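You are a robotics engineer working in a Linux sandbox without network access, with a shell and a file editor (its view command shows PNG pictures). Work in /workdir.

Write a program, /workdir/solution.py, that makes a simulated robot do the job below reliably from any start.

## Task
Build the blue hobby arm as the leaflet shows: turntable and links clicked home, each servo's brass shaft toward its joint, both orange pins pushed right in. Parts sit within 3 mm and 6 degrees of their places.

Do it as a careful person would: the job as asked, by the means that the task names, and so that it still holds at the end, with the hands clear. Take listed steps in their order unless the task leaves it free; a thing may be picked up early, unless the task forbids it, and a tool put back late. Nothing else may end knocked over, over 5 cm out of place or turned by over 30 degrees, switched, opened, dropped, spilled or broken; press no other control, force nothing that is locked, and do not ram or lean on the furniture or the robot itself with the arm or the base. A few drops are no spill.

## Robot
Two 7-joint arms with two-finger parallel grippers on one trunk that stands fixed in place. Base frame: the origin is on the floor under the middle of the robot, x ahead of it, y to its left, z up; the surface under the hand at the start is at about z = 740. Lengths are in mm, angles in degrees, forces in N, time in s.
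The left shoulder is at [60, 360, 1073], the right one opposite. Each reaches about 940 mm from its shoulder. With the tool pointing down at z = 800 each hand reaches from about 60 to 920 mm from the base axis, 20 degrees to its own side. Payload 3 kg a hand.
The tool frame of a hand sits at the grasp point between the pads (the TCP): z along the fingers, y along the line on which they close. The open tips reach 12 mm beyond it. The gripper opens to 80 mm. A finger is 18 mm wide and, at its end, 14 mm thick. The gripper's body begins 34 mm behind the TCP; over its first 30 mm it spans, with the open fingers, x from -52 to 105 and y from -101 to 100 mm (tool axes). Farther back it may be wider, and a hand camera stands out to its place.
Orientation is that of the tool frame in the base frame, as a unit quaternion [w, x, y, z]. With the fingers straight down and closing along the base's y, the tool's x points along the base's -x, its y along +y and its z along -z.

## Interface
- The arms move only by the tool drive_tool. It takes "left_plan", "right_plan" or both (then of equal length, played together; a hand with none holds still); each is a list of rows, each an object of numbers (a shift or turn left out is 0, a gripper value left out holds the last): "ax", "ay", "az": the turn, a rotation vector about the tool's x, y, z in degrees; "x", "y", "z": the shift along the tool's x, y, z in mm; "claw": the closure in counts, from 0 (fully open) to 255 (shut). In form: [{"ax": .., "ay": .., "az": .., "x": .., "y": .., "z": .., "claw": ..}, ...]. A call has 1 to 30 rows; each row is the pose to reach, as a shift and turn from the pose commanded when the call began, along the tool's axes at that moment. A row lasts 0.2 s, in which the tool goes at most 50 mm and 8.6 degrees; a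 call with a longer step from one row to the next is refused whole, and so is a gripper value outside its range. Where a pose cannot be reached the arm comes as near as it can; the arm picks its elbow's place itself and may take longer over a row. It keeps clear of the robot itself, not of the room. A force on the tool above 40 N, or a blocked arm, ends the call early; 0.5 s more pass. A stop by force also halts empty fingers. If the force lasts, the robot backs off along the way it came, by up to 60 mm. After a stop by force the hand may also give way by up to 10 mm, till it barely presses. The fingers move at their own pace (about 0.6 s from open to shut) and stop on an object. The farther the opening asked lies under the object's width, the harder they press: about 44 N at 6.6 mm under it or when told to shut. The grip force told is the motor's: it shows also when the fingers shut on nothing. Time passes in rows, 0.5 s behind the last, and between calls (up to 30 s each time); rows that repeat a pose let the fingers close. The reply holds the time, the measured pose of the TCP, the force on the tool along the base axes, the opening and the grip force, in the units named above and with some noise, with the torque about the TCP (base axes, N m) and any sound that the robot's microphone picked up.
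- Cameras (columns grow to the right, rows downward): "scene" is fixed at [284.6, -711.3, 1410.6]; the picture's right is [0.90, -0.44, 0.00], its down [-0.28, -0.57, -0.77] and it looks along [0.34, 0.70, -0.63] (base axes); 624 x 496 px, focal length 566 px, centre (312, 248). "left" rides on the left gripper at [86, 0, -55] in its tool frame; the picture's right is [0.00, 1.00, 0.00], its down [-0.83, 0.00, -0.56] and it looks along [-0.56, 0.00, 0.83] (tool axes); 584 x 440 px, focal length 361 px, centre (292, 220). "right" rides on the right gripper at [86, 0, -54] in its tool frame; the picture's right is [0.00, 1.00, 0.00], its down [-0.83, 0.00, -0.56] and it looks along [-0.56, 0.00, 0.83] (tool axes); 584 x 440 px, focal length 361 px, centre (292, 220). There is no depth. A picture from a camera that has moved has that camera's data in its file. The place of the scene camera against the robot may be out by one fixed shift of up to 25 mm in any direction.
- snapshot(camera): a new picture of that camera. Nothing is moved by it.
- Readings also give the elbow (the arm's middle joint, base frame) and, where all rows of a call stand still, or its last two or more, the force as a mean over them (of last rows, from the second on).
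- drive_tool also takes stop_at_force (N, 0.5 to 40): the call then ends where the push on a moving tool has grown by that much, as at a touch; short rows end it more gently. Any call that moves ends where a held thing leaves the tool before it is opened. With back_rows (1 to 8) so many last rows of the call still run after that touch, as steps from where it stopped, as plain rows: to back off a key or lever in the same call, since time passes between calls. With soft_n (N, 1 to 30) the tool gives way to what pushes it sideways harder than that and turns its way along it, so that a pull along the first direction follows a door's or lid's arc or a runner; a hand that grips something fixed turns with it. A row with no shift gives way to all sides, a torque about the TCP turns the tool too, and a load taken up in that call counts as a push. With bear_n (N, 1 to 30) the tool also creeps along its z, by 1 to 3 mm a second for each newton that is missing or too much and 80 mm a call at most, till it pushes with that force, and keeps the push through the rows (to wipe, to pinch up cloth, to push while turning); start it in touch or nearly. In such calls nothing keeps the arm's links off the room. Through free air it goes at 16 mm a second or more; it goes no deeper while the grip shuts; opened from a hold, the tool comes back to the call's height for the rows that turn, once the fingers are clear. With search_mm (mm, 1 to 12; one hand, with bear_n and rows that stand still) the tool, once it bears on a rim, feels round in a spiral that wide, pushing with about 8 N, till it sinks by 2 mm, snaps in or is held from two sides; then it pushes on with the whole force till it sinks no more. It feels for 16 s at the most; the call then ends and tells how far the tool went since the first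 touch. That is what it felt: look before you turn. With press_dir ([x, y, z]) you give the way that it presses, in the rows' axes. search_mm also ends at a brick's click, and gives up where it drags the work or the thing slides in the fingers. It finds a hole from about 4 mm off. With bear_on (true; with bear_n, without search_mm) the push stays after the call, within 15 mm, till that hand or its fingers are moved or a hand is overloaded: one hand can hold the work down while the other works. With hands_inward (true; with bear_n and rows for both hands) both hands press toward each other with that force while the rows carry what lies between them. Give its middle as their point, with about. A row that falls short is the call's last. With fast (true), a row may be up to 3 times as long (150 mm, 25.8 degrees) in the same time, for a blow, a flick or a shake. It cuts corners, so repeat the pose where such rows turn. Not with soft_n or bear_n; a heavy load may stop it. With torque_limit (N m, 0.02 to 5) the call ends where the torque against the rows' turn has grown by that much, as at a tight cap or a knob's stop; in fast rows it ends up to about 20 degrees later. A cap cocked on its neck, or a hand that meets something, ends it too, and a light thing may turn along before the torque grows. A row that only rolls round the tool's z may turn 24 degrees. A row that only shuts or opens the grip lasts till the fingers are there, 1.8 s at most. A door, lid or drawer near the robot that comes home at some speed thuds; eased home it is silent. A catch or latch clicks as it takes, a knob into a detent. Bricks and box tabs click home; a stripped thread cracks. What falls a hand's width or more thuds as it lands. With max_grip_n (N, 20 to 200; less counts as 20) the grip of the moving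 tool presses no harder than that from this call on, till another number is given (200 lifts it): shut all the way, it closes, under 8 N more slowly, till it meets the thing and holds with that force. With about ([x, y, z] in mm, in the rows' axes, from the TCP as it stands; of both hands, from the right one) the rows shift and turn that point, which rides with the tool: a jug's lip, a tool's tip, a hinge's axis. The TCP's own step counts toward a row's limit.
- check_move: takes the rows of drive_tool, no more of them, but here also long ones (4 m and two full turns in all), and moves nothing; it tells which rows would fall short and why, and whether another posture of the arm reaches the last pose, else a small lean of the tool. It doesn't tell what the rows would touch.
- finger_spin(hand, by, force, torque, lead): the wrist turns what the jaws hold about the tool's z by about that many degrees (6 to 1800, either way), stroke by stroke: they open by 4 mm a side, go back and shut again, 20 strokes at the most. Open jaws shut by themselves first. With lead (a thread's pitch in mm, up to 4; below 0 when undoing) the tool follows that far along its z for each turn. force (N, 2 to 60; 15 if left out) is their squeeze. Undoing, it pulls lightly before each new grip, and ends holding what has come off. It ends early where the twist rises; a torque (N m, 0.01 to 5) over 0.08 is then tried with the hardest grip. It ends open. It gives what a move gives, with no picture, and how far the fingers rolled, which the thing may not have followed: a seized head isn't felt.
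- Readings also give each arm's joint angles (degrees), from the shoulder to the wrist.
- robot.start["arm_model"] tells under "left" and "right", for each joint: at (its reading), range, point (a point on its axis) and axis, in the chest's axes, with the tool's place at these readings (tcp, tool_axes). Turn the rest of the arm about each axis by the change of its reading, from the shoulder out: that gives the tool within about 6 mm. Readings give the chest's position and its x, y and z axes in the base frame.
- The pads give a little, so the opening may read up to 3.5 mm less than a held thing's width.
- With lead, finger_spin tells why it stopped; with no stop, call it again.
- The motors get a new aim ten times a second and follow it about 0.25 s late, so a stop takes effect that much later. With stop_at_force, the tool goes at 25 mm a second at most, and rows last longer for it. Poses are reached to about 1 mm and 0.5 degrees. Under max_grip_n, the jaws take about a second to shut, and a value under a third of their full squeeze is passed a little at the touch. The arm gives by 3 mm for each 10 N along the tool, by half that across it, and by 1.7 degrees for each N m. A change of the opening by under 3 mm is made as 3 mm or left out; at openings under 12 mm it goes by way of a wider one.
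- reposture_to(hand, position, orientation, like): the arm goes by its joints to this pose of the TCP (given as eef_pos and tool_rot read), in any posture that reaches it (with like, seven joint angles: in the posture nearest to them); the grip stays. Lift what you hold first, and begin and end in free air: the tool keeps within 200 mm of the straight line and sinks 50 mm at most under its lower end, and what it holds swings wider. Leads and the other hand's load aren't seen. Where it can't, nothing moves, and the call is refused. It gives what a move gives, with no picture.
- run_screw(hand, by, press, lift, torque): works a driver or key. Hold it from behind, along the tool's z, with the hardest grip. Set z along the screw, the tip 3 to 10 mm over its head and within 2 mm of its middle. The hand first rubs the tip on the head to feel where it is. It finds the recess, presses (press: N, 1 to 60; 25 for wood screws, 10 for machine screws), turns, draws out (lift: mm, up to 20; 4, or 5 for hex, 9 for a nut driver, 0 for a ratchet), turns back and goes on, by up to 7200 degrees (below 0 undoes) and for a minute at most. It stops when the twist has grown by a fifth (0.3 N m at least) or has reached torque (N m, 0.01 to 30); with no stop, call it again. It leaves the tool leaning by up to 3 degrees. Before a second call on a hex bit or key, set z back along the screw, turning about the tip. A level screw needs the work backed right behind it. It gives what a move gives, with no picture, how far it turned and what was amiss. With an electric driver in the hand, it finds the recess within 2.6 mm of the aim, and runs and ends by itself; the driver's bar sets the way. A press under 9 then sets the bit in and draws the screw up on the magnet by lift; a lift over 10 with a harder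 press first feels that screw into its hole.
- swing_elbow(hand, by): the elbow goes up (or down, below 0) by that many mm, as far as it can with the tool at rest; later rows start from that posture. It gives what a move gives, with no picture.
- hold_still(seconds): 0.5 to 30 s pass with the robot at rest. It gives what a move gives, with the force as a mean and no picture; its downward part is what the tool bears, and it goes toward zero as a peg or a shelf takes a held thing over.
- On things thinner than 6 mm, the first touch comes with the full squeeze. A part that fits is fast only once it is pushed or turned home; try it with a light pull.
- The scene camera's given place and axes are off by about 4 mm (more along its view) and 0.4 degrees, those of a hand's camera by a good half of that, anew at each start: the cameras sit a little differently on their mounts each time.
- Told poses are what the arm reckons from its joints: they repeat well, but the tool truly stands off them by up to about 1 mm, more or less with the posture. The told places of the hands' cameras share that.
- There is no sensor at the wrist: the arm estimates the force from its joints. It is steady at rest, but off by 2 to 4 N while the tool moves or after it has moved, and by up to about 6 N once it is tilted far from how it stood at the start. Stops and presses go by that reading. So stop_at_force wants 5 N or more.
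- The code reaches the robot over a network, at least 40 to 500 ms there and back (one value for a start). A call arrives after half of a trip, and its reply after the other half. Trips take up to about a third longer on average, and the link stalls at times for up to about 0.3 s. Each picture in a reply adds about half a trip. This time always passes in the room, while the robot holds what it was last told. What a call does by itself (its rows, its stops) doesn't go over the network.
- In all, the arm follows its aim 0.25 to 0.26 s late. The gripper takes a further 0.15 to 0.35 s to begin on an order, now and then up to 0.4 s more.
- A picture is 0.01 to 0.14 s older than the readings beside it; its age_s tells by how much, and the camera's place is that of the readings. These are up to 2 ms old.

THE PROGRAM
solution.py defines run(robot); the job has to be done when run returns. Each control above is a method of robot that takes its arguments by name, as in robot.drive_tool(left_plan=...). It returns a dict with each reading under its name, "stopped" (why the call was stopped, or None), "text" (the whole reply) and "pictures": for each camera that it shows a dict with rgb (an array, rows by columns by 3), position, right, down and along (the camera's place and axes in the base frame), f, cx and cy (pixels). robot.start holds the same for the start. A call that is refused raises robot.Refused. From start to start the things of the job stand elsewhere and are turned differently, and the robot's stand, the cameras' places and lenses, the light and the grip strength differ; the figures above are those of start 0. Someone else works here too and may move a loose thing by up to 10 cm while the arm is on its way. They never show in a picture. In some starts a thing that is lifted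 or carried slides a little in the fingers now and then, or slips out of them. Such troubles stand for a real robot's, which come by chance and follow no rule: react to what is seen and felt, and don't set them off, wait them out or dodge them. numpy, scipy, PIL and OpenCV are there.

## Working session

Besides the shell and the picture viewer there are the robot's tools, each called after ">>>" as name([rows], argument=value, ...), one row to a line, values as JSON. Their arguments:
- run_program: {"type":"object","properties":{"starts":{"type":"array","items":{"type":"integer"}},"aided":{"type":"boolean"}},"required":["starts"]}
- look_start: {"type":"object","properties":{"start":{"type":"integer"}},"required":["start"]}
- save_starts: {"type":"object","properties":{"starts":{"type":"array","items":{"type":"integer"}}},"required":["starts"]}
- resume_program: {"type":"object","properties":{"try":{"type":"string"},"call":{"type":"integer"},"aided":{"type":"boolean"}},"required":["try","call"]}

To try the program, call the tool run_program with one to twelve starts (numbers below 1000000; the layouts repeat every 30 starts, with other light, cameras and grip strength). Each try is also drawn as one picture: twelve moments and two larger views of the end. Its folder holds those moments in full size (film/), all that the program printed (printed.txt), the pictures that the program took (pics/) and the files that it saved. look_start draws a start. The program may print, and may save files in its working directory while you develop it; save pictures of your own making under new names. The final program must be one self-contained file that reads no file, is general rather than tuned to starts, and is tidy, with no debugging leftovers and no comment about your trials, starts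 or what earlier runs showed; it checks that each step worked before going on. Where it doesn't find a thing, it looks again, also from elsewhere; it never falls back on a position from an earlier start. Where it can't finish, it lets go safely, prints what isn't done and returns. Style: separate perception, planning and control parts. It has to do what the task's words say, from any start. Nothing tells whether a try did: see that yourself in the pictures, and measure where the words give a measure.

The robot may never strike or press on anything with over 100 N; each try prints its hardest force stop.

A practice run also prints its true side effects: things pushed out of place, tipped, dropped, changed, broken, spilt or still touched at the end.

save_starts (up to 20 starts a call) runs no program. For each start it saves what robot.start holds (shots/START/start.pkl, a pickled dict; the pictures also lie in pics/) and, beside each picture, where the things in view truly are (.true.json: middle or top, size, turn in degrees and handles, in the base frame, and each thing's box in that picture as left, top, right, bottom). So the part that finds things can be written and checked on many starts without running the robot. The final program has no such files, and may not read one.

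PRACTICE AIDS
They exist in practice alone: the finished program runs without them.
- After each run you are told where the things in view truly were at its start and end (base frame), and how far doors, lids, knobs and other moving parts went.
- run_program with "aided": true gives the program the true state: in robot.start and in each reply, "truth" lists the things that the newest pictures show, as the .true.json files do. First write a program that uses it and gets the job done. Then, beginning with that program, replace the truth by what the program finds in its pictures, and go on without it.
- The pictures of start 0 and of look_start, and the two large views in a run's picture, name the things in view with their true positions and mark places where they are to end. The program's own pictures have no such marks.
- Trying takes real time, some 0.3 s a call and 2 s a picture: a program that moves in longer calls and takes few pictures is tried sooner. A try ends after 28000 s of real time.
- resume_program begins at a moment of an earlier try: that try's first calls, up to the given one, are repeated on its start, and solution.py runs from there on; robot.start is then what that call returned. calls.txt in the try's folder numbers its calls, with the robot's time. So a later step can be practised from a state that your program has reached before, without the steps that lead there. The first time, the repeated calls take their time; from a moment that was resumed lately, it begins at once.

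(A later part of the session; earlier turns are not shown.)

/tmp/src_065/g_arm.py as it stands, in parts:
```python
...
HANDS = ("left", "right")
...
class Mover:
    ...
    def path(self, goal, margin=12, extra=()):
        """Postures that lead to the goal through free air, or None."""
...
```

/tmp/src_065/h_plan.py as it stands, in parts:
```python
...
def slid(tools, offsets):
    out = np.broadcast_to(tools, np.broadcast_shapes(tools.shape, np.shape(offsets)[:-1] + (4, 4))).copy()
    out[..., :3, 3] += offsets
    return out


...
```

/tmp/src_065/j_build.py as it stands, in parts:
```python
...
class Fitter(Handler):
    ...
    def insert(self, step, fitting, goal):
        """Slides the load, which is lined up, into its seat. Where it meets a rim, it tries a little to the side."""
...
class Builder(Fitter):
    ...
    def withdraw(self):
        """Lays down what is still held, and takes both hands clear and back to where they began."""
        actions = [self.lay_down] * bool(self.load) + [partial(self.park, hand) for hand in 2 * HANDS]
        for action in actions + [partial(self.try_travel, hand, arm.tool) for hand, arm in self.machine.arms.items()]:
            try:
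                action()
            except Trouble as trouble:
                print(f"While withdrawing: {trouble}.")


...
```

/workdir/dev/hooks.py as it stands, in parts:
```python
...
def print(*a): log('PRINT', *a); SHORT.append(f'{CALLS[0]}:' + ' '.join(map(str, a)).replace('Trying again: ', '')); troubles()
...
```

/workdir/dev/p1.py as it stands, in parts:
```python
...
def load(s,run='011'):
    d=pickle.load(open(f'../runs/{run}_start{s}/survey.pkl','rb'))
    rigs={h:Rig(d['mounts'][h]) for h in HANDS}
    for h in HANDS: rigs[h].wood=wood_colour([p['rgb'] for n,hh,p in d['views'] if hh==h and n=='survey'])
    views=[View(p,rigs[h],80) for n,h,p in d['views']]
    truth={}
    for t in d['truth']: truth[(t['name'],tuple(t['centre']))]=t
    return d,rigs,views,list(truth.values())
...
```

>>> run_program(starts=[157,158,159,160,161,162,163,164,165,166])

```text
start 157: the program ran to its end; ended at 1806 s after 950 calls; force stops 0; side effects: none; picture: runs/065_start157/film.png
truly, at the start (base frame, mm): base motor middle [564.0, 94.0, 755.0], turned -171.0 degrees; ring bearing middle [458.0, 114.0, 745.0], turned 63.0 degrees; large servo middle [813.0, 170.0, 760.0], turned -130.0 degrees; small servo middle [518.0, -44.0, 752.0], turned -45.0 degrees; gripper palm middle [725.0, -189.0, 756.0], turned 91.0 degrees; gripper finger middle [605.0, 199.0, 749.0], turned 69.0 degrees; gripper finger middle [437.0, -46.0, 749.0], turned -94.0 degrees; joint pin middle [501.0, 18.0, 748.0], turned -98.0 degrees; joint pin middle [697.0, -6.0, 748.0], turned -101.0 degrees; turntable middle [712.0, 234.0, 766.0], turned -115.0 degrees; upper arm link middle [783.0, 81.0, 762.0], turned 163.0 degrees; forearm link middle [810.0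, -41.0, 752.0], turned 6.0 degrees; finger stand middle [615.0, -155.0, 747.0], turned -90.0 degrees; target cup middle [595.0, -310.0, 762.0], turned 90.0 degrees; target cup middle [705.0, -310.0, 762.0], turned 90.0 degrees; link stand middle [785.0, -35.0, 753.0], turned -90.0 degrees
truly, at the end (base frame, mm): large servo middle [688.0, 115.0, 796.0], turned -90.0 degrees; small servo middle [682.0, 87.0, 887.0], turned -90.0 degrees; gripper palm middle [654.0, -6.0, 908.0], turned -90.0 degrees; gripper finger middle [677.0, -32.0, 914.0], turned -89.0 degrees; gripper finger middle [632.0, -32.0, 914.0], turned -90.0 degrees; joint pin middle [645.0, 115.0, 806.0], turned -91.0 degrees; joint pin middle [645.0, 88.0, 894.0], turned -91.0 degrees; turntable middle [670.0, 115.0, 796.0], turned -90.0 degrees; upper arm link middle [669.0, 98.0, 843.0], turned -90.0 degrees; forearm link middle [654.0, 40.0, 884.0], turned -90.0 degrees; finger stand middle [615.0, -155.0, 747.0], turned -90.0 degrees; target cup middle [595.0, -310.0, 762.0], turned 90.0 degrees; target cup middle [705.0, -310.0, 762.0], turned 90.0 degrees; link stand middle [785.0, -35.0, 753.0], turned -90.0 degrees; target cup middle [595.0, -390.0, 762.0], turned 90.0 degrees; target cup middle [705.0, -390.0, 762.0], turned 90.0 degrees
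truly, parts that move: white spares box right front ear turns from 90 (shut) to 0 (open) degrees: -0 at the start, -0 to -0 on the way, -0 at the end; white spares box right side turns from 90 (shut) to 0 (open) degrees: -0 at the start, -0 to -0 on the way, -0 at the end; white spares box right back ear turns from 90 (shut) to 0 (open) degrees: 0 at the start, 0 to 0 on the way, 0 at the end
The arm is built.

start 158: the program ran to its end; ended at 1966 s after 1050 calls; force stops 0; side effects: none; picture: runs/065_start158/film.png
truly, at the start (base frame, mm): base motor middle [566.0, 95.0, 755.0], turned 97.0 degrees; ring bearing middle [473.0, 18.0, 745.0], turned 67.0 degrees; large servo middle [705.0, 136.0, 760.0], turned -5.0 degrees; small servo middle [492.0, -90.0, 752.0], turned 178.0 degrees; gripper palm middle [660.0, -140.0, 756.0], turned 61.0 degrees; gripper finger middle [536.0, -215.0, 749.0], turned -156.0 degrees; gripper finger middle [570.0, -76.0, 749.0], turned -34.0 degrees; joint pin middle [535.0, -122.0, 748.0], turned -91.0 degrees; joint pin middle [580.0, -162.0, 748.0], turned -92.0 degrees; turntable middle [604.0, 190.0, 766.0], turned -107.0 degrees; upper arm link middle [731.0, -17.0, 762.0], turned 140.0 degrees; forearm link middle [743.0, -127.0, 753.0], turned -32.0 degrees; finger stand middle [565.0, -255.0, 747.0], turned -90.0 degrees; target cup middle [545.0, -410.0, 762.0], turned 90.0 degrees; target cup middle [655.0, -410.0, 762.0], turned 90.0 degrees; screw pack middle [555.0, 445.0, 748.0], turned -98.0 degrees
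truly, at the end (base frame, mm): ring bearing middle [620.0, 16.0, 765.0], turned 59.0 degrees; large servo middle [638.0, 15.0, 796.0], turned -90.0 degrees; small servo middle [632.0, -13.0, 887.0], turned -90.0 degrees; gripper palm middle [604.0, -106.0, 908.0], turned -88.0 degrees; gripper finger middle [627.0, -131.0, 914.0], turned -89.0 degrees; gripper finger middle [583.0, -132.0, 914.0], turned -90.0 degrees; joint pin middle [595.0, 15.0, 806.0], turned -91.0 degrees; joint pin middle [595.0, -13.0, 894.0], turned -89.0 degrees; turntable middle [620.0, 15.0, 796.0], turned -90.0 degrees; upper arm link middle [619.0, -2.0, 843.0], turned -90.0 degrees; forearm link middle [604.0, -60.0, 884.0], turned -90.0 degrees; finger stand middle [565.0, -255.0, 747.0], turned -90.0 degrees; target cup middle [545.0, -410.0, 762.0], turned 90.0 degrees; target cup middle [655.0, -410.0, 762.0], turned 90.0 degrees; target cup middle [545.0, -490.0, 762.0], turned 90.0 degrees; link stand middle [735.0, -135.0, 753.0], turned -90.0 degrees
truly, parts that move: white spares box right side turns from 90 (shut) to 0 (open) degrees: -0 at the start, -0 to -0 on the way, -0 at the end; white spares box inner wall turns from 90 (shut) to 0 (open) degrees: -0 at the start, -0 to -0 on the way, -0 at the end; white spares box right front ear turns from 90 (shut) to 0 (open) degrees: -0 at the start, -0 to -0 on the way, -0 at the end; white spares box wall top turns from 90 (shut) to 0 (open) degrees: -0 at the start, -0 to -0 on the way, -0 at the end; white spares box right back ear turns from 90 (shut) to 0 (open) degrees: 0 at the start, 0 to 0 on the way, 0 at the end; white spares box front wall turns from 90 (shut) to 0 (open) degrees: -0 at the start, -0 to -0 on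 the way, -0 at the end
Trying again: the ring bearing is not where it was.
Trying again: the small servo lies otherwise than it seemed.
Trying again: the small servo lies otherwise than it seemed.
The arm is built.

start 159: the program ran to its end; ended at 1807 s after 952 calls; force stops 0; side effects: none; picture: runs/065_start159/film.png
truly, at the start (base frame, mm): base motor middle [653.0, -149.0, 755.0], turned -25.0 degrees; ring bearing middle [562.0, 135.0, 745.0], turned 154.0 degrees; large servo middle [759.0, 102.0, 760.0], turned 74.0 degrees; small servo middle [497.0, -19.0, 752.0], turned -158.0 degrees; gripper palm middle [746.0, -432.0, 756.0], turned 159.0 degrees; gripper finger middle [604.0, -242.0, 749.0], turned 177.0 degrees; gripper finger middle [645.0, -353.0, 749.0], turned -178.0 degrees; joint pin middle [448.0, -126.0, 748.0], turned -100.0 degrees; joint pin middle [429.0, -177.0, 748.0], turned -113.0 degrees; turntable middle [672.0, 111.0, 766.0], turned -102.0 degrees; upper arm link middle [718.0, -17.0, 759.0], turned 52.0 degrees; forearm link middle [759.0, -147.0, 752.0], turned 133.0 degrees; finger stand middle [565.0, -305.0, 747.0], turned -90.0 degrees; target cup middle [545.0, -460.0, 762.0], turned 90.0 degrees; target cup middle [655.0, -460.0, 762.0], turned 90.0 degrees; link stand middle [735.0, -185.0, 753.0], turned -90.0 degrees
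truly, at the end (base frame, mm): large servo middle [638.0, -35.0, 796.0], turned -90.0 degrees; small servo middle [632.0, -63.0, 887.0], turned -90.0 degrees; gripper palm middle [605.0, -156.0, 908.0], turned -91.0 degrees; gripper finger middle [626.0, -181.0, 914.0], turned -91.0 degrees; gripper finger middle [582.0, -181.0, 914.0], turned -92.0 degrees; joint pin middle [595.0, -35.0, 806.0], turned -93.0 degrees; joint pin middle [595.0, -64.0, 894.0], turned -88.0 degrees; turntable middle [620.0, -35.0, 796.0], turned -90.0 degrees; upper arm link middle [619.0, -52.0, 843.0], turned -89.0 degrees; forearm link middle [605.0, -111.0, 884.0], turned -89.0 degrees; finger stand middle [565.0, -305.0, 747.0], turned -90.0 degrees; target cup middle [545.0, -460.0, 762.0], turned 90.0 degrees; target cup middle [655.0, -460.0, 762.0], turned 90.0 degrees; link stand middle [735.0, -185.0, 753.0], turned -90.0 degrees; target cup middle [545.0, -540.0, 762.0], turned 90.0 degrees; screw pack middle [555.0, 395.0, 748.0], turned -98.0 degrees
truly, parts that move: white spares box right front ear turns from 90 (shut) to 0 (open) degrees: -0 at the start, -0 to -0 on the way, -0 at the end; white spares box right side turns from 90 (shut) to 0 (open) degrees: -0 at the start, -0 to -0 on the way, -0 at the end; white spares box right lid wing turns from 90 (shut) to 0 (open) degrees: 0 at the start, 0 to 0 on the way, 0 at the end; white spares box inner wall turns from 90 (shut) to 0 (open) degrees: -0 at the start, -0 to -0 on the way, -0 at the end; white spares box right back ear turns from 90 (shut) to 0 (open) degrees: 0 at the start, 0 to 0 on the way, 0 at the end; white spares box lid turns from 90 (shut) to 0 (open) degrees: -0 at the start, -0 to -0 on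 the way, -0 at the end; white spares box wall top turns from 90 (shut) to 0 (open) degrees: -0 at the start, -0 to -0 on the way, -0 at the end; white spares box front wall turns from 90 (shut) to 0 (open) degrees: -0 at the start, -0 to -0 on the way, -0 at the end
The arm is built.

start 160: the program ran to its end; ended at 1962 s after 989 calls; force stops 0; side effects: none; picture: runs/065_start160/film.png
truly, at the start (base frame, mm): base motor middle [467.0, 161.0, 755.0], turned 11.0 degrees; ring bearing middle [498.0, 41.0, 745.0], turned -179.0 degrees; large servo middle [673.0, 48.0, 760.0], turned 135.0 degrees; small servo middle [671.0, -109.0, 752.0], turned 101.0 degrees; gripper palm middle [675.0, -379.0, 756.0], turned 30.0 degrees; gripper finger middle [640.0, -164.0, 749.0], turned -153.0 degrees; gripper finger middle [516.0, -37.0, 749.0], turned 173.0 degrees; joint pin middle [430.0, -88.0, 748.0], turned -90.0 degrees; joint pin middle [520.0, -118.0, 748.0], turned -114.0 degrees; turntable middle [696.0, 155.0, 766.0], turned -129.0 degrees; upper arm link middle [756.0, -102.0, 812.0], turned -90.0 degrees; forearm link middle [773.0, -211.0, 752.0], turned 94.0 degrees; screw pack middle [555.0, 395.0, 748.0], turned -98.0 degrees; grease tin middle [675.0, 400.0, 748.0], turned -80.0 degrees; finger stand middle [565.0, -305.0, 747.0], turned -90.0 degrees; link stand middle [741.0, -216.0, 753.0], turned -90.0 degrees
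truly, at the end (base frame, mm): large servo middle [638.0, -35.0, 796.0], turned -90.0 degrees; small servo middle [632.0, -63.0, 887.0], turned -90.0 degrees; gripper palm middle [605.0, -156.0, 908.0], turned -91.0 degrees; gripper finger middle [582.0, -181.0, 914.0], turned -91.0 degrees; gripper finger middle [627.0, -182.0, 914.0], turned -91.0 degrees; joint pin middle [595.0, -63.0, 894.0], turned -88.0 degrees; joint pin middle [595.0, -35.0, 806.0], turned -95.0 degrees; turntable middle [620.0, -35.0, 796.0], turned -90.0 degrees; upper arm link middle [619.0, -52.0, 843.0], turned -90.0 degrees; forearm link middle [605.0, -110.0, 884.0], turned -89.0 degrees; finger stand middle [565.0, -305.0, 747.0], turned -90.0 degrees; link stand middle [741.0, -216.0, 753.0], turned -90.0 degrees; target cup middle [545.0, -460.0, 762.0], turned 90.0 degrees; target cup middle [655.0, -460.0, 762.0], turned 90.0 degrees; target cup middle [545.0, -540.0, 762.0], turned 90.0 degrees; target cup middle [655.0, -540.0, 762.0], turned 90.0 degrees
truly, parts that move: white spares box inner wall turns from 90 (shut) to 0 (open) degrees: -0 at the start, -0 to -0 on the way, -0 at the end; white spares box wall top turns from 90 (shut) to 0 (open) degrees: -0 at the start, -0 to -0 on the way, -0 at the end; white spares box right front ear turns from 90 (shut) to 0 (open) degrees: -0 at the start, -0 to -0 on the way, -0 at the end; white spares box right side turns from 90 (shut) to 0 (open) degrees: -0 at the start, -0 to -0 on the way, -0 at the end; white spares box right back ear turns from 90 (shut) to 0 (open) degrees: 0 at the start, 0 to 0 on the way, 0 at the end; white spares box front wall turns from 90 (shut) to 0 (open) degrees: -0 at the start, -0 to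 -0 on the way, -0 at the end; white spares box lid flap turns from 90 (shut) to 0 (open) degrees: 0 at the start, 0 to 0 on the way, 0 at the end; white spares box right lid wing turns from 90 (shut) to 0 (open) degrees: 0 at the start, 0 to 0 on the way, 0 at the end
The arm is built.

start 161: the program ran to its end; ended at 2223 s after 1075 calls; force stops 0; side effects: none; picture: runs/065_start161/film.png
truly, at the start (base frame, mm): base motor middle [508.0, 149.0, 755.0], turned -156.0 degrees; ring bearing middle [492.0, 18.0, 745.0], turned 98.0 degrees; large servo middle [732.0, 105.0, 760.0], turned 114.0 degrees; small servo middle [469.0, -60.0, 752.0], turned -89.0 degrees; gripper palm middle [651.0, -343.0, 756.0], turned -67.0 degrees; gripper finger middle [830.0, -290.0, 749.0], turned 80.0 degrees; gripper finger middle [600.0, -159.0, 749.0], turned -90.0 degrees; joint pin middle [534.0, -124.0, 748.0], turned -109.0 degrees; joint pin middle [412.0, -106.0, 748.0], turned -126.0 degrees; turntable middle [625.0, 163.0, 766.0], turned 95.0 degrees; upper arm link middle [733.0, 15.0, 759.0], turned 8.0 degrees; forearm link middle [690.0, -154.0, 751.0], turned 78.0 degrees; finger stand middle [565.0, -255.0, 747.0], turned -90.0 degrees; target cup middle [545.0, -410.0, 762.0], turned 90.0 degrees; target cup middle [655.0, -410.0, 762.0], turned 90.0 degrees; target cup middle [545.0, -490.0, 762.0], turned 90.0 degrees
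truly, at the end (base frame, mm): large servo middle [638.0, 15.0, 796.0], turned -90.0 degrees; small servo middle [633.0, -13.0, 887.0], turned -89.0 degrees; gripper palm middle [606.0, -106.0, 908.0], turned -90.0 degrees; gripper finger middle [627.0, -132.0, 914.0], turned -90.0 degrees; gripper finger middle [583.0, -132.0, 914.0], turned -91.0 degrees; joint pin middle [595.0, 15.0, 806.0], turned -91.0 degrees; joint pin middle [595.0, -13.0, 894.0], turned 91.0 degrees; turntable middle [620.0, 15.0, 796.0], turned -90.0 degrees; upper arm link middle [619.0, -2.0, 843.0], turned -89.0 degrees; forearm link middle [605.0, -60.0, 884.0], turned -89.0 degrees; finger stand middle [565.0, -255.0, 747.0], turned -90.0 degrees; target cup middle [545.0, -410.0, 762.0], turned 90.0 degrees; target cup middle [655.0, -410.0, 762.0], turned 90.0 degrees; target cup middle [545.0, -490.0, 762.0], turned 90.0 degrees; target cup middle [655.0, -490.0, 762.0], turned 90.0 degrees; link stand middle [735.0, -135.0, 753.0], turned -90.0 degrees
truly, parts that move: white spares box inner wall turns from 90 (shut) to 0 (open) degrees: -0 at the start, -0 to -0 on the way, -0 at the end; white spares box wall top turns from 90 (shut) to 0 (open) degrees: -0 at the start, -0 to -0 on the way, -0 at the end; white spares box right front ear turns from 90 (shut) to 0 (open) degrees: -0 at the start, -0 to -0 on the way, -0 at the end; white spares box front wall turns from 90 (shut) to 0 (open) degrees: -0 at the start, -0 to -0 on the way, -0 at the end; white spares box right side turns from 90 (shut) to 0 (open) degrees: -0 at the start, -0 to -0 on the way, -0 at the end; white spares box right back ear turns from 90 (shut) to 0 (open) degrees: 0 at the start, 0 to 0 on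 the way, 0 at the end; white spares box right lid wing turns from 90 (shut) to 0 (open) degrees: 0 at the start, 0 to 0 on the way, 0 at the end
Trying again: the right arm stopped: stopped (right hand): the held thing left the tool; the commanded pose is now the measured one.
Trying again: the joint pin slipped out.
The arm is built.

start 162: the program ran to its end; ended at 1997 s after 957 calls; force stops 0; side effects: none; picture: runs/065_start162/film.png
truly, at the start (base frame, mm): base motor middle [564.0, 171.0, 755.0], turned 56.0 degrees; ring bearing middle [614.0, 104.0, 745.0], turned 84.0 degrees; large servo middle [722.0, 24.0, 760.0], turned 104.0 degrees; small servo middle [439.0, -4.0, 752.0], turned -114.0 degrees; gripper palm middle [626.0, -96.0, 756.0], turned -166.0 degrees; gripper finger middle [873.0, -369.0, 749.0], turned -68.0 degrees; gripper finger middle [532.0, -266.0, 749.0], turned -32.0 degrees; joint pin middle [548.0, -71.0, 748.0], turned -83.0 degrees; joint pin middle [551.0, -168.0, 748.0], turned -110.0 degrees; turntable middle [720.0, 106.0, 766.0], turned -107.0 degrees; upper arm link middle [850.0, -107.0, 767.0], turned -21.0 degrees; forearm link middle [807.0, -263.0, 752.0], turned -147.0 degrees; finger stand middle [615.0, -305.0, 747.0], turned -90.0 degrees; screw pack middle [605.0, 395.0, 748.0], turned -98.0 degrees; target cup middle [595.0, -460.0, 762.0], turned 90.0 degrees; link stand middle [785.0, -185.0, 753.0], turned -90.0 degrees
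truly, at the end (base frame, mm): large servo middle [688.0, -35.0, 796.0], turned -90.0 degrees; small servo middle [682.0, -63.0, 887.0], turned -90.0 degrees; gripper palm middle [655.0, -156.0, 908.0], turned -88.0 degrees; gripper finger middle [633.0, -182.0, 914.0], turned -91.0 degrees; gripper finger middle [678.0, -181.0, 914.0], turned -86.0 degrees; joint pin middle [645.0, -35.0, 806.0], turned -93.0 degrees; joint pin middle [645.0, -63.0, 894.0], turned -90.0 degrees; turntable middle [670.0, -35.0, 796.0], turned -90.0 degrees; upper arm link middle [669.0, -52.0, 843.0], turned -90.0 degrees; forearm link middle [654.0, -110.0, 884.0], turned -90.0 degrees; finger stand middle [615.0, -305.0, 747.0], turned -90.0 degrees; screw pack middle [605.0, 395.0, 748.0], turned -98.0 degrees; target cup middle [595.0, -460.0, 762.0], turned 90.0 degrees; link stand middle [785.0, -185.0, 753.0], turned -90.0 degrees; white spares box right front ear middle [569.0, 503.0, 741.0], turned to -0.0 degrees (shut 90.0, open 0.0); target cup middle [705.0, -460.0, 762.0], turned 90.0 degrees
truly, parts that move: white spares box inner wall turns from 90 (shut) to 0 (open) degrees: -0 at the start, -0 to -0 on the way, -0 at the end; white spares box wall top turns from 90 (shut) to 0 (open) degrees: -0 at the start, -0 to -0 on the way, -0 at the end; white spares box right front ear turns from 90 (shut) to 0 (open) degrees: -0 at the start, -0 to -0 on the way, -0 at the end; white spares box right side turns from 90 (shut) to 0 (open) degrees: -0 at the start, -0 to -0 on the way, -0 at the end
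The arm is built.

start 163: the program ran to its end; ended at 2028 s after 1010 calls; force stops 0; side effects: none; picture: runs/065_start163/film.png
truly, at the start (base frame, mm): base motor middle [627.0, -130.0, 755.0], turned -142.0 degrees; ring bearing middle [518.0, 138.0, 745.0], turned 94.0 degrees; large servo middle [664.0, 9.0, 760.0], turned -160.0 degrees; small servo middle [546.0, -104.0, 752.0], turned -96.0 degrees; gripper palm middle [636.0, -389.0, 756.0], turned 179.0 degrees; gripper finger middle [586.0, -372.0, 749.0], turned 102.0 degrees; gripper finger middle [452.0, -105.0, 749.0], turned 168.0 degrees; joint pin middle [508.0, -49.0, 748.0], turned -88.0 degrees; joint pin middle [496.0, -201.0, 748.0], turned -91.0 degrees; turntable middle [640.0, 127.0, 766.0], turned -83.0 degrees; upper arm link middle [757.0, -8.0, 762.0], turned 74.0 degrees; forearm link middle [717.0, -211.0, 752.0], turned -110.0 degrees; grease tin middle [675.0, 400.0, 748.0], turned -80.0 degrees; screw pack middle [555.0, 395.0, 748.0], turned -98.0 degrees; finger stand middle [565.0, -305.0, 747.0], turned -90.0 degrees; white spares box right side middle [606.0, 503.0, 741.0], turned to -0.0 degrees (shut 90.0, open 0.0)
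truly, at the end (base frame, mm): large servo middle [638.0, -35.0, 796.0], turned -90.0 degrees; small servo middle [632.0, -63.0, 887.0], turned -90.0 degrees; gripper palm middle [604.0, -156.0, 908.0], turned -91.0 degrees; gripper finger middle [581.0, -181.0, 914.0], turned -91.0 degrees; gripper finger middle [626.0, -181.0, 914.0], turned -92.0 degrees; joint pin middle [595.0, -35.0, 806.0], turned -92.0 degrees; joint pin middle [595.0, -63.0, 894.0], turned -89.0 degrees; turntable middle [620.0, -35.0, 796.0], turned -90.0 degrees; upper arm link middle [619.0, -52.0, 843.0], turned -90.0 degrees; forearm link middle [604.0, -110.0, 884.0], turned -90.0 degrees; grease tin middle [675.0, 400.0, 748.0], turned -80.0 degrees; screw pack middle [555.0, 395.0, 748.0], turned -98.0 degrees; finger stand middle [565.0, -305.0, 747.0], turned -90.0 degrees; white spares box right side middle [606.0, 503.0, 741.0], turned to -0.0 degrees (shut 90.0, open 0.0); white spares box right back ear middle [693.0, 503.0, 741.0], turned to 0.0 degrees (shut 90.0, open 0.0); target cup middle [545.0, -460.0, 762.0], turned 90.0 degrees
truly, parts that move: white spares box right side turns from 90 (shut) to 0 (open) degrees: -0 at the start, -0 to -0 on the way, -0 at the end; white spares box inner wall turns from 90 (shut) to 0 (open) degrees: -0 at the start, -0 to -0 on the way, -0 at the end; white spares box wall top turns from 90 (shut) to 0 (open) degrees: -0 at the start, -0 to -0 on the way, -0 at the end; white spares box front wall turns from 90 (shut) to 0 (open) degrees: -0 at the start, -0 to -0 on the way, -0 at the end; white spares box right front ear turns from 90 (shut) to 0 (open) degrees: -0 at the start, -0 to -0 on the way, -0 at the end; white spares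 box right back ear turns from 90 (shut) to 0 (open) degrees: 0 at the start, 0 to 0 on the way, 0 at the end
The arm is built.

start 164: the program ran to its end; ended at 2551 s after 1080 calls; force stops 0; side effects: none; picture: runs/065_start164/film.png
truly, at the start (base frame, mm): base motor middle [556.0, 110.0, 755.0], turned -159.0 degrees; ring bearing middle [440.0, -82.0, 745.0], turned 174.0 degrees; large servo middle [787.0, 124.0, 760.0], turned -137.0 degrees; small servo middle [523.0, -38.0, 752.0], turned 178.0 degrees; gripper palm middle [664.0, -317.0, 756.0], turned 32.0 degrees; gripper finger middle [621.0, -79.0, 749.0], turned 108.0 degrees; gripper finger middle [643.0, -186.0, 749.0], turned -85.0 degrees; joint pin middle [448.0, 6.0, 748.0], turned -90.0 degrees; joint pin middle [456.0, -162.0, 748.0], turned -105.0 degrees; turntable middle [686.0, 189.0, 766.0], turned -109.0 degrees; upper arm link middle [736.0, 46.0, 759.0], turned -174.0 degrees; forearm link middle [771.0, -77.0, 752.0], turned -59.0 degrees; finger stand middle [565.0, -255.0, 747.0], turned -90.0 degrees; link stand middle [735.0, -135.0, 753.0], turned -90.0 degrees; screw pack middle [555.0, 445.0, 748.0], turned -98.0 degrees; target cup middle [545.0, -410.0, 762.0], turned 90.0 degrees
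truly, at the end (base frame, mm): large servo middle [638.0, 15.0, 796.0], turned -91.0 degrees; small servo middle [632.0, -13.0, 887.0], turned -90.0 degrees; gripper palm middle [603.0, -106.0, 908.0], turned -91.0 degrees; gripper finger middle [625.0, -131.0, 914.0], turned -91.0 degrees; gripper finger middle [582.0, -131.0, 914.0], turned -90.0 degrees; joint pin middle [595.0, 16.0, 806.0], turned -96.0 degrees; joint pin middle [594.0, -13.0, 894.0], turned -89.0 degrees; turntable middle [620.0, 15.0, 796.0], turned -91.0 degrees; upper arm link middle [619.0, -2.0, 843.0], turned -90.0 degrees; forearm link middle [604.0, -60.0, 884.0], turned -90.0 degrees; finger stand middle [565.0, -255.0, 747.0], turned -90.0 degrees; link stand middle [735.0, -135.0, 753.0], turned -90.0 degrees; screw pack middle [555.0, 445.0, 748.0], turned -98.0 degrees; target cup middle [545.0, -410.0, 762.0], turned 90.0 degrees; target cup middle [655.0, -410.0, 762.0], turned 90.0 degrees; grease tin middle [675.0, 450.0, 748.0], turned -80.0 degrees
truly, parts that move: white spares box inner wall turns from 90 (shut) to 0 (open) degrees: -0 at the start, -0 to -0 on the way, -0 at the end; white spares box wall top turns from 90 (shut) to 0 (open) degrees: -0 at the start, -0 to -0 on the way, -0 at the end; white spares box right front ear turns from 90 (shut) to 0 (open) degrees: -0 at the start, -0 to -0 on the way, -0 at the end; white spares box right side turns from 90 (shut) to 0 (open) degrees: -0 at the start, -0 to -0 on the way, -0 at the end; white spares box front wall turns from 90 (shut) to 0 (open) degrees: -0 at the start, -0 to -0 on the way, -0 at the end; white spares box right back ear turns from 90 (shut) to 0 (open) degrees: 0 at the start, 0 to 0 on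 the way, 0 at the end
Trying again: the left arm stopped: stopped (left hand): the held thing left the tool; the commanded pose is now the measured one.
Trying again: the gripper finger slipped out.
Trying again: the right arm has no free way.
Trying again: the right arm has no free way.
The arm is built.

start 165: the program ran to its end; ended at 2225 s after 1034 calls; force stops 0; side effects: none; picture: runs/065_start165/film.png
truly, at the start (base frame, mm): base motor middle [689.0, 67.0, 755.0], turned -112.0 degrees; ring bearing middle [450.0, 96.0, 745.0], turned 170.0 degrees; large servo middle [743.0, 160.0, 760.0], turned -51.0 degrees; small servo middle [600.0, -131.0, 752.0], turned -18.0 degrees; gripper palm middle [423.0, -82.0, 756.0], turned -25.0 degrees; gripper finger middle [617.0, 34.0, 746.0], turned 41.0 degrees; gripper finger middle [638.0, -244.0, 749.0], turned -115.0 degrees; joint pin middle [500.0, -143.0, 748.0], turned -116.0 degrees; joint pin middle [539.0, -202.0, 748.0], turned -107.0 degrees; turntable middle [558.0, 142.0, 766.0], turned 72.0 degrees; upper arm link middle [738.0, 0.0, 767.0], turned 106.0 degrees; forearm link middle [779.0, -267.0, 751.0], turned 90.0 degrees; finger stand middle [565.0, -305.0, 747.0], turned -90.0 degrees; screw pack middle [555.0, 395.0, 748.0], turned -98.0 degrees; grease tin middle [675.0, 400.0, 748.0], turned -80.0 degrees; target cup middle [545.0, -460.0, 762.0], turned 90.0 degrees
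truly, at the end (base frame, mm): large servo middle [638.0, -35.0, 796.0], turned -90.0 degrees; small servo middle [631.0, -63.0, 887.0], turned -90.0 degrees; gripper palm middle [604.0, -156.0, 908.0], turned -91.0 degrees; gripper finger middle [625.0, -182.0, 914.0], turned -91.0 degrees; gripper finger middle [581.0, -181.0, 914.0], turned -90.0 degrees; joint pin middle [595.0, -35.0, 806.0], turned -93.0 degrees; joint pin middle [595.0, -62.0, 894.0], turned -90.0 degrees; turntable middle [620.0, -35.0, 796.0], turned -90.0 degrees; upper arm link middle [619.0, -52.0, 843.0], turned -90.0 degrees; forearm link middle [604.0, -110.0, 884.0], turned -90.0 degrees; finger stand middle [565.0, -305.0, 747.0], turned -90.0 degrees; target cup middle [545.0, -460.0, 762.0], turned 90.0 degrees; target cup middle [655.0, -460.0, 762.0], turned 90.0 degrees; link stand middle [742.0, -217.0, 753.0], turned -87.0 degrees; target cup middle [545.0, -540.0, 762.0], turned 90.0 degrees
truly, parts that move: white spares box right side turns from 90 (shut) to 0 (open) degrees: -0 at the start, -0 to -0 on the way, -0 at the end; white spares box inner wall turns from 90 (shut) to 0 (open) degrees: -0 at the start, -0 to -0 on the way, -0 at the end; white spares box right back ear turns from 90 (shut) to 0 (open) degrees: 0 at the start, 0 to 0 on the way, 0 at the end; white spares box back wall turns from 90 (shut) to 0 (open) degrees: -0 at the start, -0 to -0 on the way, -0 at the end; white spares box right lid wing turns from 90 (shut) to 0 (open) degrees: 0 at the start, 0 to 0 on the way, 0 at the end; white spares box front wall turns from 90 (shut) to 0 (open) degrees: -0 at the start, -0 to -0 on the way, -0 at the end; white spares box right front ear turns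 from 90 (shut) to 0 (open) degrees: -0 at the start, -0 to -0 on the way, -0 at the end; white spares box wall top turns from 90 (shut) to 0 (open) degrees: -0 at the start, -0 to -0 on the way, -0 at the end
The arm is built.

start 166: the program ran to its end; ended at 1900 s after 1016 calls; force stops 0; side effects: none; picture: runs/065_start166/film.png
truly, at the start (base frame, mm): base motor middle [524.0, -7.0, 755.0], turned -48.0 degrees; ring bearing middle [577.0, 74.0, 745.0], turned -115.0 degrees; large servo middle [707.0, 11.0, 760.0], turned 152.0 degrees; small servo middle [562.0, -139.0, 752.0], turned -72.0 degrees; gripper palm middle [653.0, -378.0, 756.0], turned 155.0 degrees; gripper finger middle [443.0, -393.0, 752.0], turned -22.0 degrees; gripper finger middle [471.0, -134.0, 749.0], turned 107.0 degrees; joint pin middle [598.0, -261.0, 748.0], turned -56.0 degrees; joint pin middle [663.0, -287.0, 748.0], turned -97.0 degrees; turntable middle [729.0, 123.0, 766.0], turned 122.0 degrees; upper arm link middle [750.0, -121.0, 812.0], turned -90.0 degrees; forearm link middle [774.0, -246.0, 750.0], turned -81.0 degrees; screw pack middle [555.0, 345.0, 748.0], turned -98.0 degrees; grease tin middle [675.0, 350.0, 748.0], turned -80.0 degrees; finger stand middle [453.0, -362.0, 747.0], turned -79.0 degrees; white spares box right side middle [606.0, 453.0, 741.0], turned to -0.0 degrees (shut 90.0, open 0.0)
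truly, at the end (base frame, mm): large servo middle [638.0, -85.0, 796.0], turned -91.0 degrees; small servo middle [631.0, -113.0, 887.0], turned -91.0 degrees; gripper palm middle [605.0, -206.0, 908.0], turned -89.0 degrees; gripper finger middle [584.0, -232.0, 914.0], turned -89.0 degrees; gripper finger middle [627.0, -231.0, 914.0], turned -90.0 degrees; joint pin middle [595.0, -85.0, 806.0], turned -94.0 degrees; joint pin middle [594.0, -113.0, 894.0], turned -90.0 degrees; turntable middle [620.0, -85.0, 796.0], turned -91.0 degrees; upper arm link middle [619.0, -102.0, 843.0], turned -91.0 degrees; forearm link middle [604.0, -160.0, 884.0], turned -89.0 degrees; grease tin middle [675.0, 350.0, 748.0], turned -80.0 degrees; finger stand middle [453.0, -362.0, 747.0], turned -79.0 degrees; white spares box right back ear middle [693.0, 453.0, 741.0], turned to 0.0 degrees (shut 90.0, open 0.0); target cup middle [545.0, -510.0, 762.0], turned 90.0 degrees; white spares box right lid wing middle [778.0, 465.0, 741.0], turned to 0.0 degrees (shut 90.0, open 0.0); target cup middle [655.0, -510.0, 762.0], turned 90.0 degrees
truly, parts that move: white spares box right side turns from 90 (shut) to 0 (open) degrees: -0 at the start, -0 to -0 on the way, -0 at the end; white spares box inner wall turns from 90 (shut) to 0 (open) degrees: -0 at the start, -0 to -0 on the way, -0 at the end; white spares box right front ear turns from 90 (shut) to 0 (open) degrees: -0 at the start, -0 to -0 on the way, -0 at the end; white spares box right back ear turns from 90 (shut) to 0 (open) degrees: 0 at the start, 0 to 0 on the way, 0 at the end; white spares box right lid wing turns from 90 (shut) to 0 (open) degrees: 0 at the start, 0 to 0 on the way, 0 at the end; white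 spares box back wall turns from 90 (shut) to 0 (open) degrees: -0 at the start, -0 to -0 on the way, -0 at the end; white spares box wall top turns from 90 (shut) to 0 (open) degrees: -0 at the start, -0 to -0 on the way, -0 at the end; white spares box front wall turns from 90 (shut) to 0 (open) degrees: -0 at the start, -0 to -0 on the way, -0 at the end
The arm is built.
```

View /workdir/runs/065_start164/film.png

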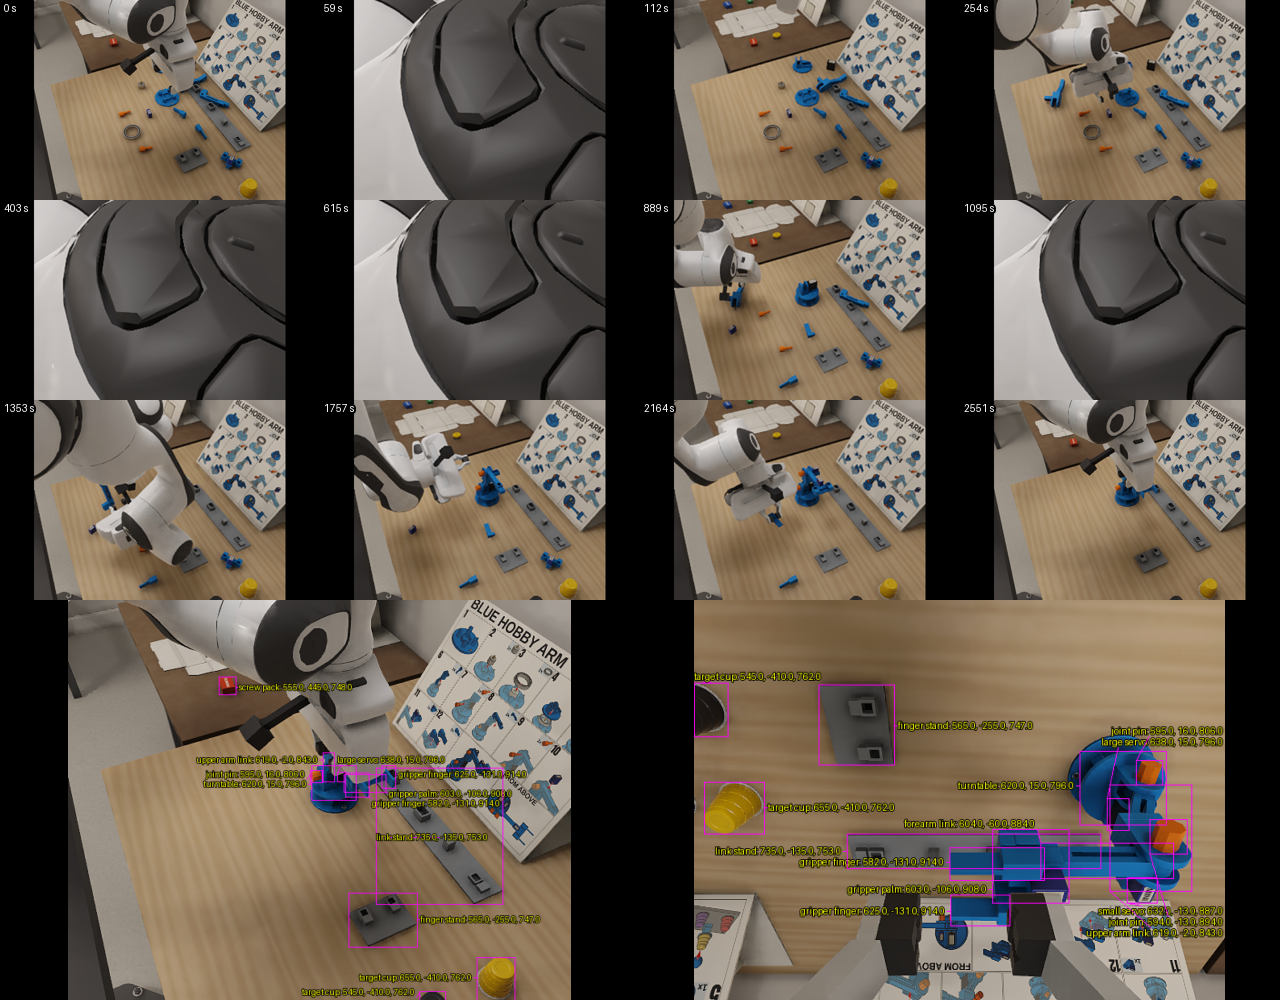

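View /workdir/runs/065_start161/film.png

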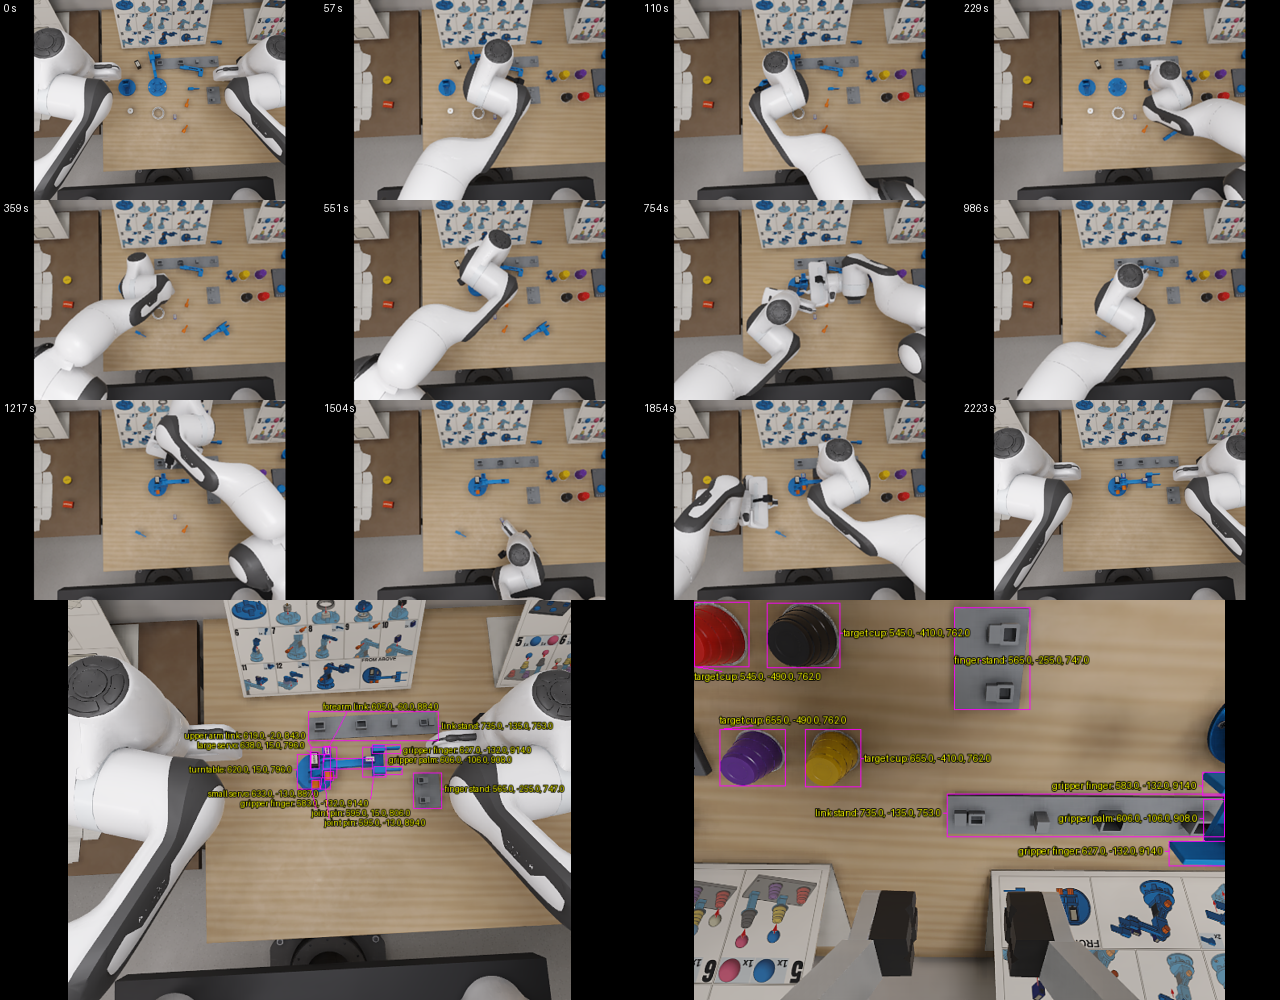

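```bash
cd /workdir; python3 - <<'EOF'
import pickle, glob, numpy as np
rows=[]
for f in sorted(glob.glob('shots/*/start.pkl')):
    s=pickle.load(open(f,'rb'))
    rows.append((int(f.split('/')[1]), *s['left_eef_pos'], *s['right_eef_pos']))
r=np.array(sorted(rows)); np.set_printoptions(suppress=True, linewidth=150, precision=0)
print(len(r)); print(r.min(0)); print(r.max(0)); print(r[:32])
EOF
cat runs/065_start164/printed.txt
```

```text
30
[   0.  451.  169.  984.  409. -313.  983.]
[  29.  631.  356. 1089.  646.  -37. 1090.]
[[   0.  502.  221. 1046.  522. -227. 1063.]
 [   1.  471.  225. 1079.  564. -206. 1028.]
 [   2.  510.  326. 1086.  544. -154. 1088.]
 [   3.  631.  285. 1025.  544. -194.  983.]
 [   4.  578.  270. 1028.  470. -246. 1044.]
 [   5.  512.  221. 1030.  494. -255. 1042.]
 [   6.  580.  214. 1009.  484. -281.  995.]
 [   7.  530.  311.  995.  555. -168. 1085.]
 [   8.  482.  196. 1040.  629. -162. 1034.]
 [   9.  546.  169.  990.  464. -299. 1084.]
 [  10.  533.  270. 1089.  565. -150.  998.]
 [  11.  532.  232. 1049.  591. -227. 1025.]
 [  12.  548.  256.  985.  512. -200.  990.]
 [  13.  630.  238. 1020.  499. -262. 1029.]
 [  14.  602.  246. 1070.  568. -264. 1050.]
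 [  15.  622.  212. 1037.  470. -288. 1090.]
 [  16.  480.  184. 1052.  625. -312. 1020.]
 [  17.  459.  249. 1060.  501. -201. 1041.]
 [  18.  523.  181.  984.  603. -264. 1041.]
 [  19.  451.  356. 1038.  409.  -37. 1078.]
 [  20.  588.  288.  999.  527. -170. 1068.]
 [  21.  612.  334. 1011.  638. -123.  991.]
 [  22.  519.  217. 1088.  518. -231. 1090.]
 [  23.  521.  172. 1042.  573. -313. 1032.]
 [  24.  486.  202. 1055.  509. -232. 1041.]
 [  25.  478.  225. 1003.  537. -254. 1029.]
 [  26.  510.  250. 1081.  646. -147. 1000.]
 [  27.  532.  292. 1017.  627. -230. 1075.]
 [  28.  597.  298. 1038.  645. -248. 1030.]
 [  29.  605.  235. 1086.  440. -301.  998.]]
Trying again: the left arm stopped: stopped (left hand): the held thing left the tool; the commanded pose is now the measured one.
Trying again: the gripper finger slipped out.
Trying again: the right arm has no free way.
Trying again: the right arm has no free way.
The arm is built.
```

```bash
cd /workdir; python3 - <<'EOF'
import sys; sys.path.insert(0,'dev'); from ed import *
sub('src/j_build.py', '''        """Lays down what is still held, and takes both hands clear and back to where they began."""
        actions = [self.lay_down] * bool(self.load) + [partial(self.park, hand) for hand in 2 * HANDS]
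        for action in actions + [partial(self.try_travel, hand, arm.tool) for hand, arm in self.machine.arms.items()]:
''', '''        """Lays down what is still held, and takes both hands clear and to well above where they began."""
        actions = [self.lay_down] * bool(self.load) + [partial(self.park, hand) for hand in 2 * HANDS]
        actions += [partial(self.try_travel, hand, slid(arm.tool, 90 * Z)) for hand, arm in self.machine.arms.items()]
        for action in actions:
''')
EOF
grep -n "def slid" -A4 src/b_geometry.py; grep -n "self.tool" src/g_arm.py | head -3; cat src/*.py > /tmp/final_candidate.py; awk 'length>120' /tmp/final_candidate.py | wc -l; dev/mk.sh "MAX_TROUBLES=16"
```

```text
26:        self.tool = pose(Rotation.from_matrix(np.array(model["tool_axes"]).T).as_matrix(), model["tcp"] + chest)
44:        return moves @ self.tool, points, axes
101:        roll = np.arctan2(wanted[..., 1, 0], wanted[..., 0, 0]) * np.sign(self.axes[6] @ self.tool[:3, 2])
0
2979 solution.py
```

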